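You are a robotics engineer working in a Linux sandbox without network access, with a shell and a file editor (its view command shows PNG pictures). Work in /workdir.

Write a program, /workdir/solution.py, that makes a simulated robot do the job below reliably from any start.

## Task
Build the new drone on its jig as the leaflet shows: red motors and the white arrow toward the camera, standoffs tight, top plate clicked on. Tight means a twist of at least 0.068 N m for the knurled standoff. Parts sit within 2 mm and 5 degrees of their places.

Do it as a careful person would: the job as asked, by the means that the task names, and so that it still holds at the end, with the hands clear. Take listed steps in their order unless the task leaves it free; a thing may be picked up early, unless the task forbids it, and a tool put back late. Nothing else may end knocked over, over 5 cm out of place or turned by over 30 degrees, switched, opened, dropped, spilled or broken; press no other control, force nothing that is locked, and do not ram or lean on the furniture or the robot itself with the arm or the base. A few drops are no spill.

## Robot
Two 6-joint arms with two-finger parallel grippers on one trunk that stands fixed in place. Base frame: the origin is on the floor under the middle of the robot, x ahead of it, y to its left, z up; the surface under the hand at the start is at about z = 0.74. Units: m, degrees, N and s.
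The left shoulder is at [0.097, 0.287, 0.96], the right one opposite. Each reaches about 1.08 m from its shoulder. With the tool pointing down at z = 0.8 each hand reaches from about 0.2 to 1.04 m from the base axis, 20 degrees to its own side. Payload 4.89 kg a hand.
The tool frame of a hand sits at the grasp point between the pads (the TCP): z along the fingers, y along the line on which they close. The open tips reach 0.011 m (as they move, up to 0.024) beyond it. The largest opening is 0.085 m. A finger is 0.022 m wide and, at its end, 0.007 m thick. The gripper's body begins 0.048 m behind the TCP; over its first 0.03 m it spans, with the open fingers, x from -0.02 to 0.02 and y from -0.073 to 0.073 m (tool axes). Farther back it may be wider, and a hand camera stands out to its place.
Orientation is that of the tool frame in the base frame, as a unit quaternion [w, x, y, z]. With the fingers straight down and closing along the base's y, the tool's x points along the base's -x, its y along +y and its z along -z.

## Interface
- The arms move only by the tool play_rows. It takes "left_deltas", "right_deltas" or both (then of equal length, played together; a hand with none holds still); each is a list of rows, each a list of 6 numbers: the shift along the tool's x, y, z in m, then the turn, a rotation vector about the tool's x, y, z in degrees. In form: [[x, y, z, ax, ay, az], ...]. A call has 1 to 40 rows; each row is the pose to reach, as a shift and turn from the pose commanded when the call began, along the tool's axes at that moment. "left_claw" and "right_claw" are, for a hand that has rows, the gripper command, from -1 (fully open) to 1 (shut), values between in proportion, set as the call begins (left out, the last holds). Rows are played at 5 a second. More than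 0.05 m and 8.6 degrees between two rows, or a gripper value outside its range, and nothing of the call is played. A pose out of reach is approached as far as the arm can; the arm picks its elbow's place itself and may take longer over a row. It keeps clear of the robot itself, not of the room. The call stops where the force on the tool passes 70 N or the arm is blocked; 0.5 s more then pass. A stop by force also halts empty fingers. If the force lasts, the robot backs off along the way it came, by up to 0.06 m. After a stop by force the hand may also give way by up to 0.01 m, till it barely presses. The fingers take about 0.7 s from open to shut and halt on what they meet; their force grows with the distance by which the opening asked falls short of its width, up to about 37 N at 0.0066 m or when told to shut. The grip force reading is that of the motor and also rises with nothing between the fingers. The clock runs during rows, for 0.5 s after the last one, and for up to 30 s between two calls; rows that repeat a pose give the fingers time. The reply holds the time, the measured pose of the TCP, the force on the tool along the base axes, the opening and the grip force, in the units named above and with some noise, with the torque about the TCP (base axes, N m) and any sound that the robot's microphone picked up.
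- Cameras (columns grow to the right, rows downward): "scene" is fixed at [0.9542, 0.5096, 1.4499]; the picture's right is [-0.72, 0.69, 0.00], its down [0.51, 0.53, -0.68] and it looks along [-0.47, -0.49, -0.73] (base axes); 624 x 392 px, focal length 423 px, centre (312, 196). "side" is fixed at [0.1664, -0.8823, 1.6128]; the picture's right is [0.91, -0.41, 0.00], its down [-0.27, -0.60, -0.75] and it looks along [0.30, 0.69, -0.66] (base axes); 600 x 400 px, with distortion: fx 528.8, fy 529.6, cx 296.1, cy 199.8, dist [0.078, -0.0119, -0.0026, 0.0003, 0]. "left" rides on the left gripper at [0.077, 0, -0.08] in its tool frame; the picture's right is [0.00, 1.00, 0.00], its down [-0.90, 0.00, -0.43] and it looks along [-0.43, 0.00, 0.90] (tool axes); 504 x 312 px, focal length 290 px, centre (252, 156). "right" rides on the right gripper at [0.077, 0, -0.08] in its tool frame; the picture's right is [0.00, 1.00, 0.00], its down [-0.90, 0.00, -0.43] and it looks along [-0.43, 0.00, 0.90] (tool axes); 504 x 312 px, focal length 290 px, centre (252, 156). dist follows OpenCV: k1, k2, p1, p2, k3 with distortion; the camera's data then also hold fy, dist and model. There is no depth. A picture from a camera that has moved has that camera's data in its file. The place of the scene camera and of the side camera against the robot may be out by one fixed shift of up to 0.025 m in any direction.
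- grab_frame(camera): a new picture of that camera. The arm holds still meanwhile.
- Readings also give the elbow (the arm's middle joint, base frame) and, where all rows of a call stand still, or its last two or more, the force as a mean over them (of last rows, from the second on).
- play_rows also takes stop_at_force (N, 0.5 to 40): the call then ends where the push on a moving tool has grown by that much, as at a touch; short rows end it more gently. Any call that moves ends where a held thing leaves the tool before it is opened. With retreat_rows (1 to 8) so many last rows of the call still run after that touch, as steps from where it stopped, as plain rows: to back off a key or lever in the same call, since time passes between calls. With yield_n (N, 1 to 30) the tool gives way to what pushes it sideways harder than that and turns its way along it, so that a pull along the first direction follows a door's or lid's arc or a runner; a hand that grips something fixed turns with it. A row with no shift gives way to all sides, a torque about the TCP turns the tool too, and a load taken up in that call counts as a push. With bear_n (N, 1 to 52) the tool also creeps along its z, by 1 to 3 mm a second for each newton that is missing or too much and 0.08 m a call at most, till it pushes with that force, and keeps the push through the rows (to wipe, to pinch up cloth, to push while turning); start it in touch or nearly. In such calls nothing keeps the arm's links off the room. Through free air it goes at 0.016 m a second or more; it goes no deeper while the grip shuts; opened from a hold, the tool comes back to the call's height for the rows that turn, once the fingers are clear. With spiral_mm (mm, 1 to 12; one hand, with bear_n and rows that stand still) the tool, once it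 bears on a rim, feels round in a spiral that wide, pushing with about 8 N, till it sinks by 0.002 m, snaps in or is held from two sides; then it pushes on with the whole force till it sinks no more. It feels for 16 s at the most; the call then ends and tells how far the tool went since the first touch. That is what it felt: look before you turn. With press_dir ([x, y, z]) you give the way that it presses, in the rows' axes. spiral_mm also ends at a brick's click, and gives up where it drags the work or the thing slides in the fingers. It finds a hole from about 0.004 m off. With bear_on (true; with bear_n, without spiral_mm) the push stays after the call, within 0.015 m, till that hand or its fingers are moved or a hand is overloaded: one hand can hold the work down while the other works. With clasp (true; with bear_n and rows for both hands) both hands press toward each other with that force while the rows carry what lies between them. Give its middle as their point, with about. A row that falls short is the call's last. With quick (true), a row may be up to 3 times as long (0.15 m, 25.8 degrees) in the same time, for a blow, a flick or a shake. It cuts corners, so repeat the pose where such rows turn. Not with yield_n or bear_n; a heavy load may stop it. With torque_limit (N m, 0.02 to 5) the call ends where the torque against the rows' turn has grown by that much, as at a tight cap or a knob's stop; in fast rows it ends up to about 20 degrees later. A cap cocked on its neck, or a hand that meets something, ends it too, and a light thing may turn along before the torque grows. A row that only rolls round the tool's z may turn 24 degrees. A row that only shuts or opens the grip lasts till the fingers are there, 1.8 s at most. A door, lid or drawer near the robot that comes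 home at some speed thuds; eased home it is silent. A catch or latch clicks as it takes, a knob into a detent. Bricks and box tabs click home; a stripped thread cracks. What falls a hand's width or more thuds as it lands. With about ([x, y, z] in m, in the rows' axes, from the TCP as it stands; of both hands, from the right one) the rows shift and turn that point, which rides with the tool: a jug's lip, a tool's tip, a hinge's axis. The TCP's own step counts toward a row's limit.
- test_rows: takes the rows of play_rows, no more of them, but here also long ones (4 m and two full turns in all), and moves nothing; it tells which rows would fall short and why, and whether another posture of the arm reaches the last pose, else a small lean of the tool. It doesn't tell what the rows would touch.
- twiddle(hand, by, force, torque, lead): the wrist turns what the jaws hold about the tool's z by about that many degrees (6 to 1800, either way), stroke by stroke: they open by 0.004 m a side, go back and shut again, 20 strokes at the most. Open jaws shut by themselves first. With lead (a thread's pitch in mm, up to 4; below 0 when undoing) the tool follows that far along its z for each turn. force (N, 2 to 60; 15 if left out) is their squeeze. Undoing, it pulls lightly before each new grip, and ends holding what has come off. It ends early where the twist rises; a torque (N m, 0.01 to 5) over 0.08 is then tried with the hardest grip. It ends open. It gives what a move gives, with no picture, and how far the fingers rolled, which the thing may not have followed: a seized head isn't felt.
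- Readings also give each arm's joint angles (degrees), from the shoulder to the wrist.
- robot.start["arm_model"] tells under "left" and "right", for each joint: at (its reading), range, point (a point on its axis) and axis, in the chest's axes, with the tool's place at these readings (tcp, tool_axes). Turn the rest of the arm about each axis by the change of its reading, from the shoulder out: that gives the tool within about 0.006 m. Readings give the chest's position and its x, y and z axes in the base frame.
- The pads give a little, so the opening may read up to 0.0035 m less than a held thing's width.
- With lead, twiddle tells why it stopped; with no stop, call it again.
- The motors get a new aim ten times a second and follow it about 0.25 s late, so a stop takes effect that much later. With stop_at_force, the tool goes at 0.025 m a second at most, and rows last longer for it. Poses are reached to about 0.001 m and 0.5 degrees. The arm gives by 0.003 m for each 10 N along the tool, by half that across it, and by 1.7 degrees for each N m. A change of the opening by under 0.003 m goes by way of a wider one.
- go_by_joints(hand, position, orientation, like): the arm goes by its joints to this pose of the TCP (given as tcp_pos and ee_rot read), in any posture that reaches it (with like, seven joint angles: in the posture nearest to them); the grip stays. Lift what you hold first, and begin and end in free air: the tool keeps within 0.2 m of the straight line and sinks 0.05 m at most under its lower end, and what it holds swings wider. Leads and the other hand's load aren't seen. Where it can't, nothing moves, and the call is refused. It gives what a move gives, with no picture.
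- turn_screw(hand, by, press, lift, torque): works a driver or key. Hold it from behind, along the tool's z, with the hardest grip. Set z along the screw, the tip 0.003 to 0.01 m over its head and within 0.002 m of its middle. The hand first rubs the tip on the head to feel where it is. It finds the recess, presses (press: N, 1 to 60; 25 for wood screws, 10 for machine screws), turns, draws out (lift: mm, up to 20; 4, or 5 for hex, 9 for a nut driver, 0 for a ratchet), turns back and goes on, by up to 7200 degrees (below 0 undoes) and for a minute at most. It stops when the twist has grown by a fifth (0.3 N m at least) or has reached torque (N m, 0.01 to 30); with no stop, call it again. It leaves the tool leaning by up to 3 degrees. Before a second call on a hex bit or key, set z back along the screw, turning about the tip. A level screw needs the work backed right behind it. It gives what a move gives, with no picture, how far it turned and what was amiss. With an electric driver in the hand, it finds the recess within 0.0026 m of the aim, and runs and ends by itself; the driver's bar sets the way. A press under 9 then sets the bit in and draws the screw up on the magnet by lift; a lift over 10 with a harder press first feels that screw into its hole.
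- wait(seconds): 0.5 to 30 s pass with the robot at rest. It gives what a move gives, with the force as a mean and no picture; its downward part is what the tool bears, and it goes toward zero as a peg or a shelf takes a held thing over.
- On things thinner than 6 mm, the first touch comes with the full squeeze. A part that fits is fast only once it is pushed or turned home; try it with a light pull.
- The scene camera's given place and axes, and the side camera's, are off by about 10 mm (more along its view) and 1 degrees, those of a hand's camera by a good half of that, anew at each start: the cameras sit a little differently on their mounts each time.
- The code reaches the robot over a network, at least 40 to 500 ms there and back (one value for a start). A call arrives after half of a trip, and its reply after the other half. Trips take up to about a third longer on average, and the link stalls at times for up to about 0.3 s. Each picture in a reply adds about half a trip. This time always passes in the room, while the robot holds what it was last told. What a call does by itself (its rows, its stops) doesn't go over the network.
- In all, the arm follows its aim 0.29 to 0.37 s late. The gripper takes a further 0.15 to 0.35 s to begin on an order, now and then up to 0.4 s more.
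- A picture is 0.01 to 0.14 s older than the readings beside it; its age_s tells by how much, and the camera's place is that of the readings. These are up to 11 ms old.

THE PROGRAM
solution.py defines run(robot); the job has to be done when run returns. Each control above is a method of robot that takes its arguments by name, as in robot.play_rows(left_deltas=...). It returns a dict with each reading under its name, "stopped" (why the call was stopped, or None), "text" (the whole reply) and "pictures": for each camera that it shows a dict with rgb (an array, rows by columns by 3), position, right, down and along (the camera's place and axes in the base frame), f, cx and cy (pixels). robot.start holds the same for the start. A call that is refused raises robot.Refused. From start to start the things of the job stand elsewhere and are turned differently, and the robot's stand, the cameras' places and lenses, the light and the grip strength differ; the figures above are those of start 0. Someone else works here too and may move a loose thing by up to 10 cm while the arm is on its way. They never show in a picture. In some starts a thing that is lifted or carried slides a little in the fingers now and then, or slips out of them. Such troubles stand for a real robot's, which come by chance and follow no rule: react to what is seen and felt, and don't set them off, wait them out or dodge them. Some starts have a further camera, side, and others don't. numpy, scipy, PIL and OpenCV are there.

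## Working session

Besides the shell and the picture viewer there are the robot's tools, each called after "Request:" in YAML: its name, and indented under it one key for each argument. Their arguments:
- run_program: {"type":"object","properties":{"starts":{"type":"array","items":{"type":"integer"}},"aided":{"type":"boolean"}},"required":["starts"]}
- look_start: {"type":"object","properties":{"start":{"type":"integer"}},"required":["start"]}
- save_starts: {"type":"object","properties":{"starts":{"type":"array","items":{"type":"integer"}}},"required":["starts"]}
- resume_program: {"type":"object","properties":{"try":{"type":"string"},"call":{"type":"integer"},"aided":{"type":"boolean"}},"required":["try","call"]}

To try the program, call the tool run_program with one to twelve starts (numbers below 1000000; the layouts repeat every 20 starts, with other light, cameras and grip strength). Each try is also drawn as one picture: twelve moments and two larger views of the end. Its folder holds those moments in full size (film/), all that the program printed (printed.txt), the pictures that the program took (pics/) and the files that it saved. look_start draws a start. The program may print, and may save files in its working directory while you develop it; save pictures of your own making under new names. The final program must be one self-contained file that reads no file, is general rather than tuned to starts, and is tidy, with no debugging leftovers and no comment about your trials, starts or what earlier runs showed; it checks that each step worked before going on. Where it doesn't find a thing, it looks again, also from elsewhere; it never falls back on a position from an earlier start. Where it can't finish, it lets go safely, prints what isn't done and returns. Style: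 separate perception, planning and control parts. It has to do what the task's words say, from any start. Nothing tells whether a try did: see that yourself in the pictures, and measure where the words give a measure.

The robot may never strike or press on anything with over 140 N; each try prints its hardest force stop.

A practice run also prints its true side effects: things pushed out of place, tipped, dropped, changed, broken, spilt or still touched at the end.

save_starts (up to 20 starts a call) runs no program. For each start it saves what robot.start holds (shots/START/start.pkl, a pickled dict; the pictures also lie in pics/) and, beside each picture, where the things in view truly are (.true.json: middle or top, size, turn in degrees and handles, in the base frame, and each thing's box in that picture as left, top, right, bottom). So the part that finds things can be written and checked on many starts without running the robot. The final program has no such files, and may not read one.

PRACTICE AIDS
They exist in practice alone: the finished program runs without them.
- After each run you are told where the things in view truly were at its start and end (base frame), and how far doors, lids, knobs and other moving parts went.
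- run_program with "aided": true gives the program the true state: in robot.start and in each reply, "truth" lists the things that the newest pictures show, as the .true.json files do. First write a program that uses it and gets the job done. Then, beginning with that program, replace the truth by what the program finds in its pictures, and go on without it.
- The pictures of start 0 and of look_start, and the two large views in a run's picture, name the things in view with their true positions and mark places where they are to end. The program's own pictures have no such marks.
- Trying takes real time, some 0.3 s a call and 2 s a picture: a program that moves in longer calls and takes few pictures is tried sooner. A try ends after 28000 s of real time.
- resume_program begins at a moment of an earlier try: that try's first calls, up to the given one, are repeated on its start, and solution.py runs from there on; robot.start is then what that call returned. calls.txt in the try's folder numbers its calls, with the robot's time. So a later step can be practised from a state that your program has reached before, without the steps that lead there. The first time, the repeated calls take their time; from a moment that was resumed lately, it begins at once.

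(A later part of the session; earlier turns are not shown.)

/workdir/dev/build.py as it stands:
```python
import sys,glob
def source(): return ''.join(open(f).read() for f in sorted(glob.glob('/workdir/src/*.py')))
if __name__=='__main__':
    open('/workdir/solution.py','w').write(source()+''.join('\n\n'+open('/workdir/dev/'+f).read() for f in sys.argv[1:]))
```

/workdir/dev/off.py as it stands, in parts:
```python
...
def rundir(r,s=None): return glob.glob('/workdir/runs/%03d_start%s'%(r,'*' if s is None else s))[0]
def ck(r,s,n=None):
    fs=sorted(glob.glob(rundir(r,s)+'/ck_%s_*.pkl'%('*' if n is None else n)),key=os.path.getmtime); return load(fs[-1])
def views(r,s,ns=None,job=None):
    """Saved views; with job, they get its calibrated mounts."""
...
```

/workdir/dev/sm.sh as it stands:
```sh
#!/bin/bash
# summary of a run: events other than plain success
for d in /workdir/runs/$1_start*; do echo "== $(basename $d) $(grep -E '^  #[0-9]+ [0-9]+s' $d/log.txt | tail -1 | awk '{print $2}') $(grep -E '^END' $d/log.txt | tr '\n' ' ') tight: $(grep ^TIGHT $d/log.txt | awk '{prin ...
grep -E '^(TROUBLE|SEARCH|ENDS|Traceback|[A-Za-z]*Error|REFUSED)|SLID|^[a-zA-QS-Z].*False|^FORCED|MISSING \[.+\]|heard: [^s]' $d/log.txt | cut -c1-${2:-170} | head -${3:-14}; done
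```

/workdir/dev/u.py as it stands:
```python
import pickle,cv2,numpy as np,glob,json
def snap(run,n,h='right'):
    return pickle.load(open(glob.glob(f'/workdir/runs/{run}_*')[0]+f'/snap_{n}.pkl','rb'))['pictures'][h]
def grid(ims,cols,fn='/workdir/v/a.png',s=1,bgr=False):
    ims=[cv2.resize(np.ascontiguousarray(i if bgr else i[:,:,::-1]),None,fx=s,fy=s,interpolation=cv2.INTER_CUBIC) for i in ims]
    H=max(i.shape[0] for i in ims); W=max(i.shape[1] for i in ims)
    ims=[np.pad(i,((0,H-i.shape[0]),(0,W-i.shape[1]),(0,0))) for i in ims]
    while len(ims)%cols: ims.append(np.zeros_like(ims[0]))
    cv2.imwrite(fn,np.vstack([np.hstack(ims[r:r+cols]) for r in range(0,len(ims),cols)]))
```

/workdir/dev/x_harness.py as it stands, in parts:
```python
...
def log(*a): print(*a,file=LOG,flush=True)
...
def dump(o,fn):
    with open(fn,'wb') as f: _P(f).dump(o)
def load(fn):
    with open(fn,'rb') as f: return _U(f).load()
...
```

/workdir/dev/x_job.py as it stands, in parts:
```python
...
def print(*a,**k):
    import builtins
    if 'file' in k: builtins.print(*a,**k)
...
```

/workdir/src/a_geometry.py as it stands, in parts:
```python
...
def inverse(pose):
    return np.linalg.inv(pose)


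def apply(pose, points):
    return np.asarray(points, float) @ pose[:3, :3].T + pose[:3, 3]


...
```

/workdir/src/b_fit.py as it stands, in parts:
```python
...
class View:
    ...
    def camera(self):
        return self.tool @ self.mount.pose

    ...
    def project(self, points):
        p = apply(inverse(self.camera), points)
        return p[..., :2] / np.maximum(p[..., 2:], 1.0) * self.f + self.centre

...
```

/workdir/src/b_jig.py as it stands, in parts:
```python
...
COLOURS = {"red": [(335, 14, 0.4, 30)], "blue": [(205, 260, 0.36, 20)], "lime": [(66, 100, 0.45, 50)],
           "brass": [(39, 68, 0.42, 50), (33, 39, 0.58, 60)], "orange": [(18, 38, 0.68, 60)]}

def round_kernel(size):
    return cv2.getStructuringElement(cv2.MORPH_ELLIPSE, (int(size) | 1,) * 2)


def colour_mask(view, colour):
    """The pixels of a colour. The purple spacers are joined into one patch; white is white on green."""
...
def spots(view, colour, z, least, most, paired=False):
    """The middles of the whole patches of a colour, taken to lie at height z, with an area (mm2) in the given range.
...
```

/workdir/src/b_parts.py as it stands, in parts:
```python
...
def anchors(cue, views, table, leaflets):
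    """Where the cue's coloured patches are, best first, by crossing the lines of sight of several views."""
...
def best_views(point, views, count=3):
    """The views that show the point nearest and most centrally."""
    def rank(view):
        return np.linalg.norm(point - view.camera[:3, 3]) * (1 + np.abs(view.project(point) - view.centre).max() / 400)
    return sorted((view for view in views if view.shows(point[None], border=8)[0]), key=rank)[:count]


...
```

```bash
cd /workdir; cp -r src /tmp/src_024; bash dev/sm.sh 024 150 12; grep -h "^ROLL" runs/024_start*/log.txt | awk '{print $2,$3,$4}' | sort | uniq -c
```

```text
== 024_start100 1285s END 12  tight: 131s 134s 128s 138s 
follow blue motor arm SLID pin [-0.3  0.6 -0.4 -0.   4.8 -0.4] 0.80 free [-1.   0.6  0.5 -0.   5.7 -0.3] 0.82 
== 024_start101 1174s END 12  tight: 128s 138s 129s 137s 
measure red motor arm [ 94.91 273.7   -0.53][-87.3   -0.24   0.19] -> False [ 94.91 273.7   -0.53][-87.3   -0.24   0.19] [0.01, 0.0, 0.0]
== 024_start102 1228s END 12  tight: 131s 134s 130s 128s 
follow flight controller SLID pin [-1.6  0.2  1.9 -0.  -0.8 -0.8] 0.76 free [-2.5  0.2  2.9 -0.  -0.7 -0.9] 0.78 
== 024_start103 1316s END 12  tight: 131s 145s 131s 162s 
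follow red motor arm SLID pin [-0.3 -0.4  0.2  0.3 -3.4  3.2] 0.71 free [-0.7 -0.5  0.8  0.5 -2.8  3.2] 0.72 
== 024_start92 1339s END 12  tight: 128s 135s 133s 136s 
jig [646.02 -49.78 739.9 ][0.08 0.   0.  ] ['jig', 'rack', 'stand', 'block', 'leaflet'] MISSING ['camera box']
== 024_start93 1298s END 12  tight: 128s 135s 128s 134s 
measure clamp plate [-174.06  -61.98   -0.55][18.25 -0.11  1.48] -> False [-174.06  -61.98   -0.55][18.25 -0.11  1.48] [0.04, 0.04, 0.07]
== 024_start94 1352s ENDS True END 12  tight: 126s 133s 134s 132s 
jig [645.93  49.9  739.81][0.02 0.   0.  ] ['jig', 'rack', 'stand', 'block', 'leaflet'] MISSING ['camera box']
CHECK red motor arm False [1.04 3.4  2.45]
measure blue motor arm [ 99.09 149.47  -0.58][138.21  -0.44  -0.47] -> False [ 99.09 149.47  -0.58][138.21  -0.44  -0.47] [0.07, 0.01, 0.03]
ENDS True
== 024_start95 1452s END 12  tight: 136s 145s 133s 146s 
== 024_start96 1474s END 12  tight: 135s 146s 140s 147s 
follow top plate SLID pin [ 0.1 -0.4  2.7  0.  -0.2  0. ] 0.70 free [ 0.1 -0.4  2.2  0.1  0.5  0. ] 0.74 
== 024_start97 1310s END 12  tight: 131s 137s 130s 135s 
measure blue motor arm [163.2  -20.15   0.37][-100.41   -0.24    0.81] -> False [163.2  -20.15   0.37][-100.41   -0.24    0.81] [0.11, 0.11, 0.15]
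== 024_start98 1267s END 12  tight: 130s 134s 127s 134s 
TROUBLE the left hand stopped on its way: stopped in row 8 (left hand): the held thing left the tool; the commanded pose is now the measured one
SEARCH red motor arm [661.5 -36.6 834.4]
== 024_start99 1282s END 12  tight: 126s 132s 134s 138s 
measure red motor arm [-135.45  113.64    1.12][31.48  0.33 -0.31] -> False [-135.45  113.64    1.12][31.48  0.33 -0.31] [0.15, 0.19, 0.24]
CHECK red motor arm False [1.1  3.97 2.67]
measure flight controller [-175.28  116.35   -2.32][-89.9  -20.95  -1.26] -> False [-175.28  116.35   -2.32][-89.9  -20.95  -1.26] [0.35, 0.35, 0.32]
SEARCH flight controller [370.65427113 118.06487071 742.64311881]
     13 (36, 0.12) False
     35 (36, 0.12) True
     48 (45, 0.075) False
     48 (45, 0.075) True
```

View /workdir/runs/024_start99/film.png

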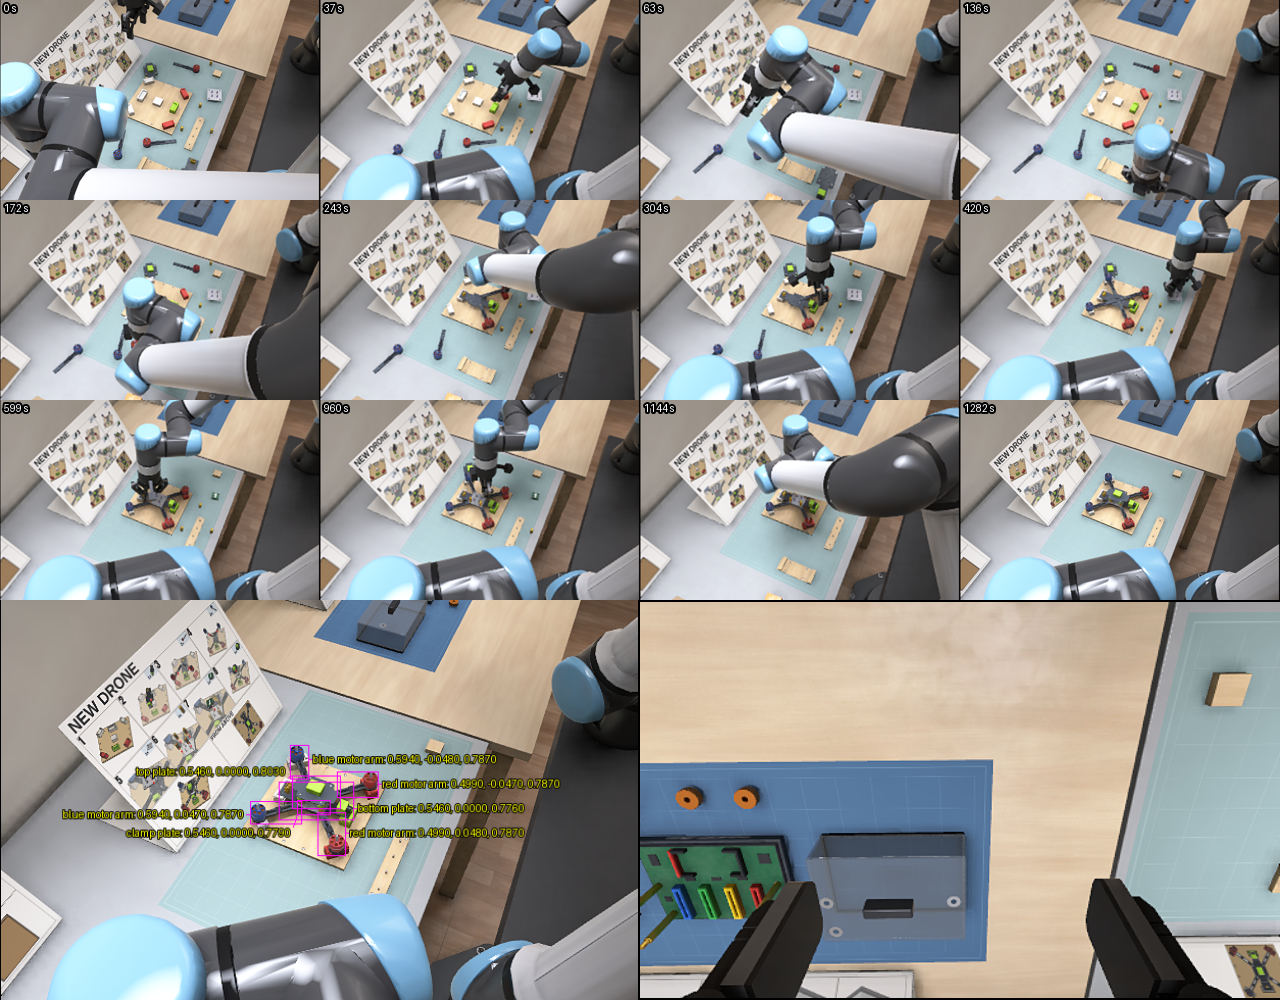

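```bash
cd /workdir/dev; grep -E "^CHECK " ../runs/024_start99/log.txt | tail -7; cat > t47.py <<'E'
from off import *
import re
L=open(rundir(24,99)+'/log.txt').read().split('\n'); k=[i for i,l in enumerate(L) if l.startswith('CHECK flight')][-1]
ns=[int(l.split()[0][1:]) for l in L[k-12:k] if 'grab' in l][-2:]
ims=[v.rgb for v in views(24,99,ns)]
for s in (92,94):
    f=sorted(glob.glob(rundir(24,s)+'/ck_*.pkl'),key=lambda f:int(f.split('_')[-2]))[0]; job=load(f); n=int(f.split('_')[-2]); V=views(24,s,range(n),job)[1:]; sc=job.scene
    p=apply(sc.jig,(-90,375,17)); B=best_views(p,V); print([np.round(apply(inverse(sc.jig),a)) for a in anchors(CUES[0],V,sc.table,[])])
    for v in B: c=np.round(v.project(p)).astype(int); print(cv2.cvtColor(v.balanced,cv2.COLOR_RGB2HSV)[c[1],c[0]], colour_mask(v,'orange').sum(), spots(v,'orange',757,100,9000))
    ims+=[B[0].rgb,np.dstack([colour_mask(B[0],'orange')*255]*3)]
grid(ims,2,s=1)
E
python3 t47.py
```

```text
CHECK clamp plate True [ 0.12 -0.3   0.4 ]
CHECK standoff True [0.55 0.04 0.  ]
CHECK standoff True [0.26 0.02 0.  ]
CHECK standoff True [0.32 0.   0.  ]
CHECK standoff True [0.47 0.06 0.  ]
CHECK flight controller True [0.6  0.6  0.73]
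CHECK top plate True [ 0.26 -0.22  0.71]
[]
[ 35.124634     0.69917387 247.96284   ] 1320 [array([550.17349058, 322.96152146, 757.        ])]
[ 34.350517     0.61703324 241.65454   ] 1828 []
[]
[ 36.921047    0.7630278 244.7895   ] 1624 [array([547.60812585, 420.59017819, 757.        ])]
```

View /workdir/v/a.png

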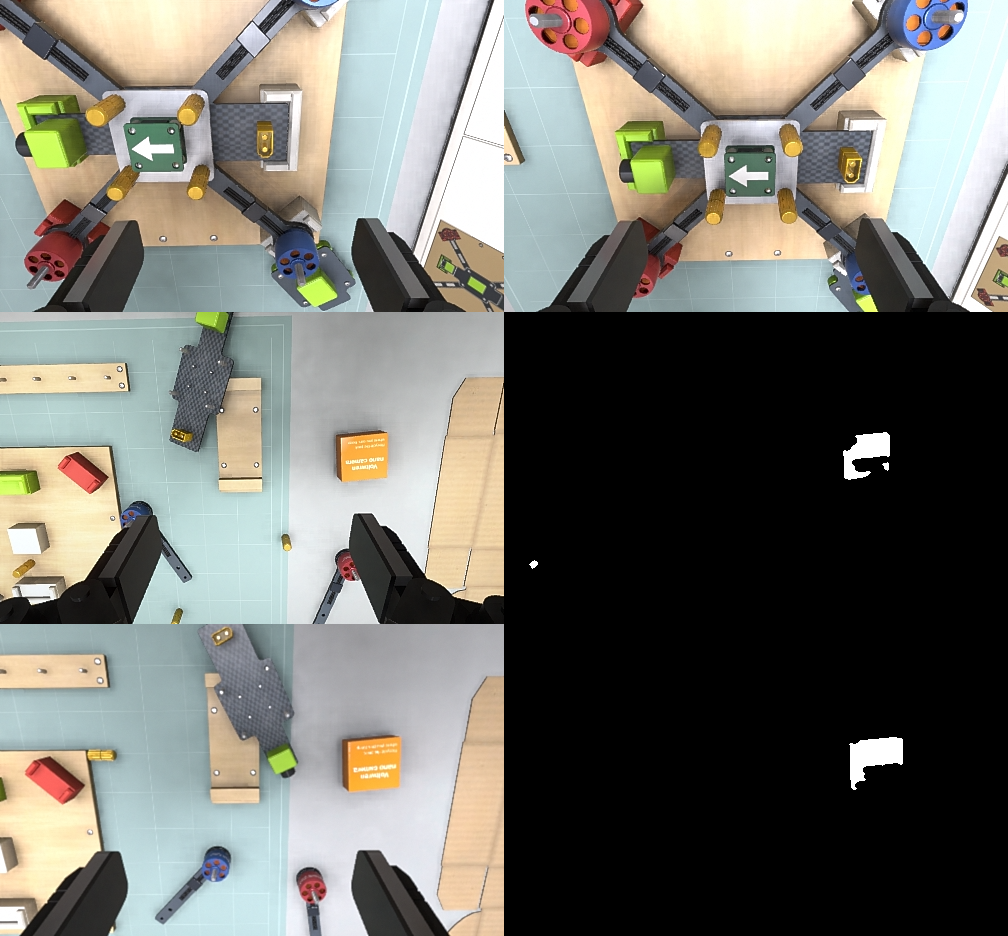

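```bash
cd /workdir; sed -i 's/"orange": \[(18, 38, 0.68, 60)\]/"orange": [(18, 42, 0.58, 60)]/' src/b_jig.py; cd dev; cat > t48.py <<'E'
from off import *
E={72:((570,109,764),(124,140)),74:((636,-34,753),(0,0)),82:((507,-102,750),(0,0)),88:((440,42,750),(0,0))}
out=[]
for s,(p,_) in E.items():
    L=open(rundir(23,s)+'/log.txt').read().split('\n'); k=[i for i,l in enumerate(L) if l.startswith('FORCED')][-1]
    ns=[int(l.split()[0][1:]) for l in L[k:] if 'grab' in l][:7]; job=ck(23,s); V=views(23,s,ns,job); pickle.dump(ns,open(f'/tmp/ns{s}.pkl','wb'))
    for v in (V[0],V[1]):
        b=v.balanced; r,g,bl=cv2.split(b); per=v.f/(v.camera[2,3]-TABLE)
        hsv=cv2.cvtColor(b,cv2.COLOR_RGB2HSV); c=np.clip(np.round(v.project(np.array(p,float))).astype(int),0,v.size-1); print(s,np.round(b[c[1],c[0]]),np.round(hsv[c[1],c[0]],2))
        m=((np.abs(g-r)<0.1*g)&(np.abs(g-bl)<0.2*g)).astype(np.uint8)
        m=cv2.morphologyEx(m,cv2.MORPH_CLOSE,round_kernel(7*per)); m2=cv2.morphologyEx(m,cv2.MORPH_OPEN,round_kernel(20*per))
        gm=((hsv[...,0]>120)&(hsv[...,0]<175)&(hsv[...,1]>0.36))
        out+=[v.rgb,np.dstack([m*90+m2*160,gm*255,m*90]).astype(np.uint8)]
grid(out,4,s=0.75)
E
python3 t48.py
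```

```text
72 [54. 60. 68.] [212.65   0.21  68.33]
72 [49. 54. 59.] [211.13   0.18  59.46]
74 [ 73. 100.  85.] [146.73   0.27 100.34]
74 [37. 37. 34.] [63.56  0.07 36.94]
82 [158. 164. 175.] [219.3    0.09 174.86]
82 [179. 179. 188.] [242.25   0.05 187.62]
88 [134. 135. 143.] [232.38   0.06 142.93]
88 [128. 129. 135.] [227.5    0.05 134.71]
```

View /workdir/v/a.png

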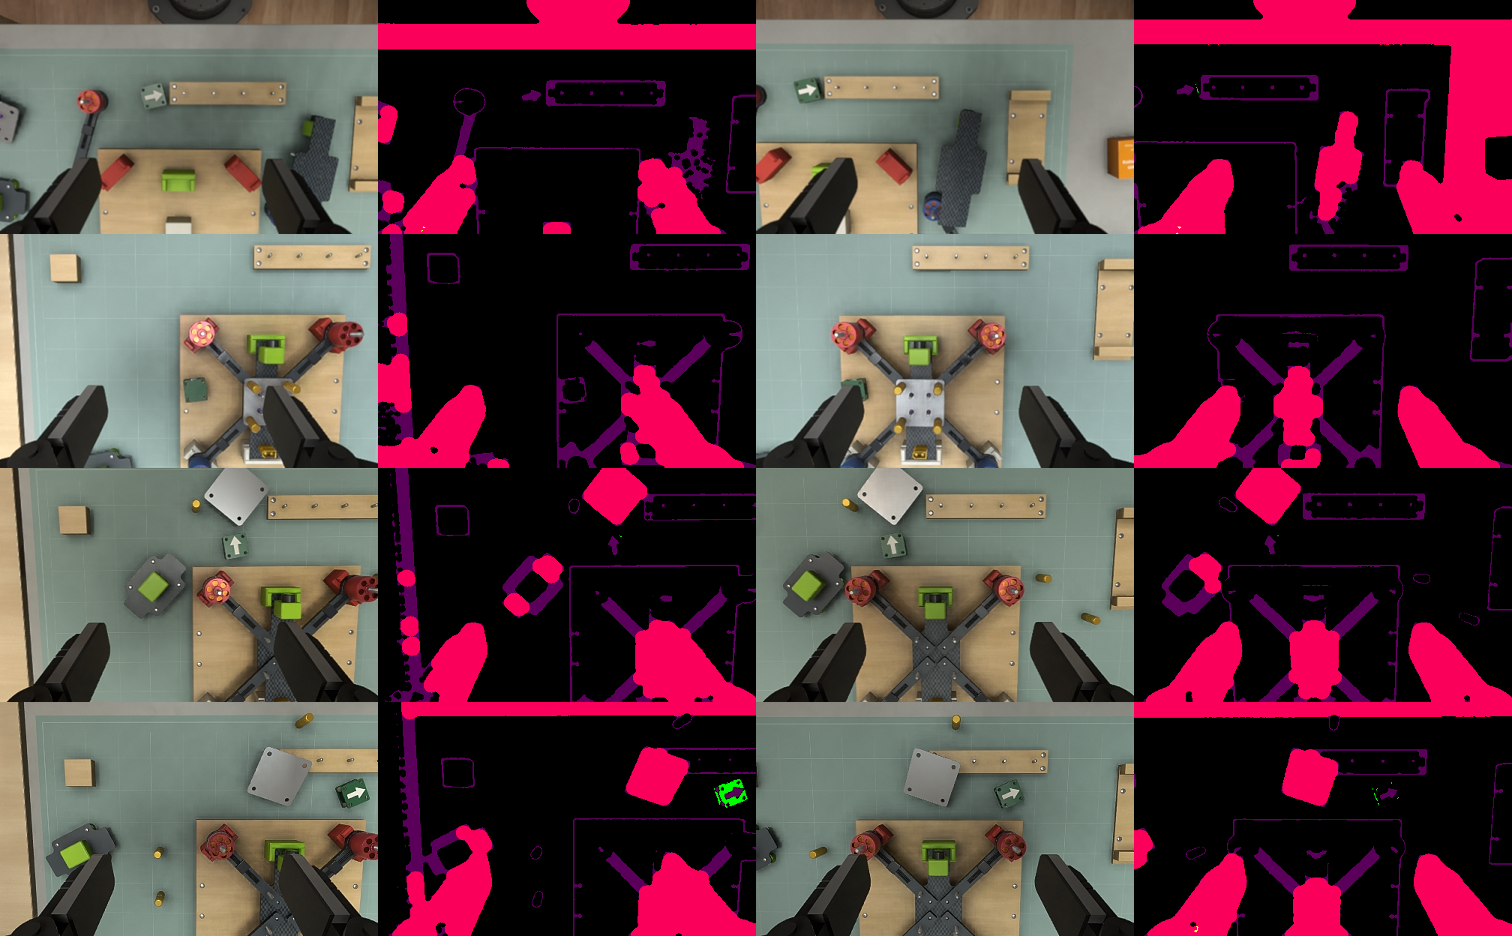

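```bash
cd /workdir/dev; cat > t48.py <<'E'
from off import *
out=[]
for s in (72,74,82,88):
    ns=pickle.load(open(f'/tmp/ns{s}.pkl','rb')); job=ck(23,s); V=views(23,s,ns,job)
    for v in (V[1 if s!=74 else 0],V[4 if s!=72 else 6]):
        per=v.f/(v.camera[2,3]-TABLE)
        b=cv2.GaussianBlur(cv2.medianBlur(v.rgb,5).astype(np.float32),(0,0),0.8); b=np.log(b+25)
        g=np.linalg.norm(np.dstack([cv2.Scharr(b,cv2.CV_32F,*o)/32 for o in((1,0),(0,1))]),axis=2)
        m=(g<0.04).astype(np.uint8); m2=cv2.morphologyEx(m,cv2.MORPH_OPEN,round_kernel(11*per))
        n,l=cv2.connectedComponents(m2); col=np.random.default_rng(1).integers(60,255,(n,3)); col[0]=0
        out+=[v.rgb,(col[l]+((m-m2)*40)[...,None]).astype(np.uint8)]
grid(out,4,s=0.75)
E
python3 t48.py
```

```text
(no output)
```

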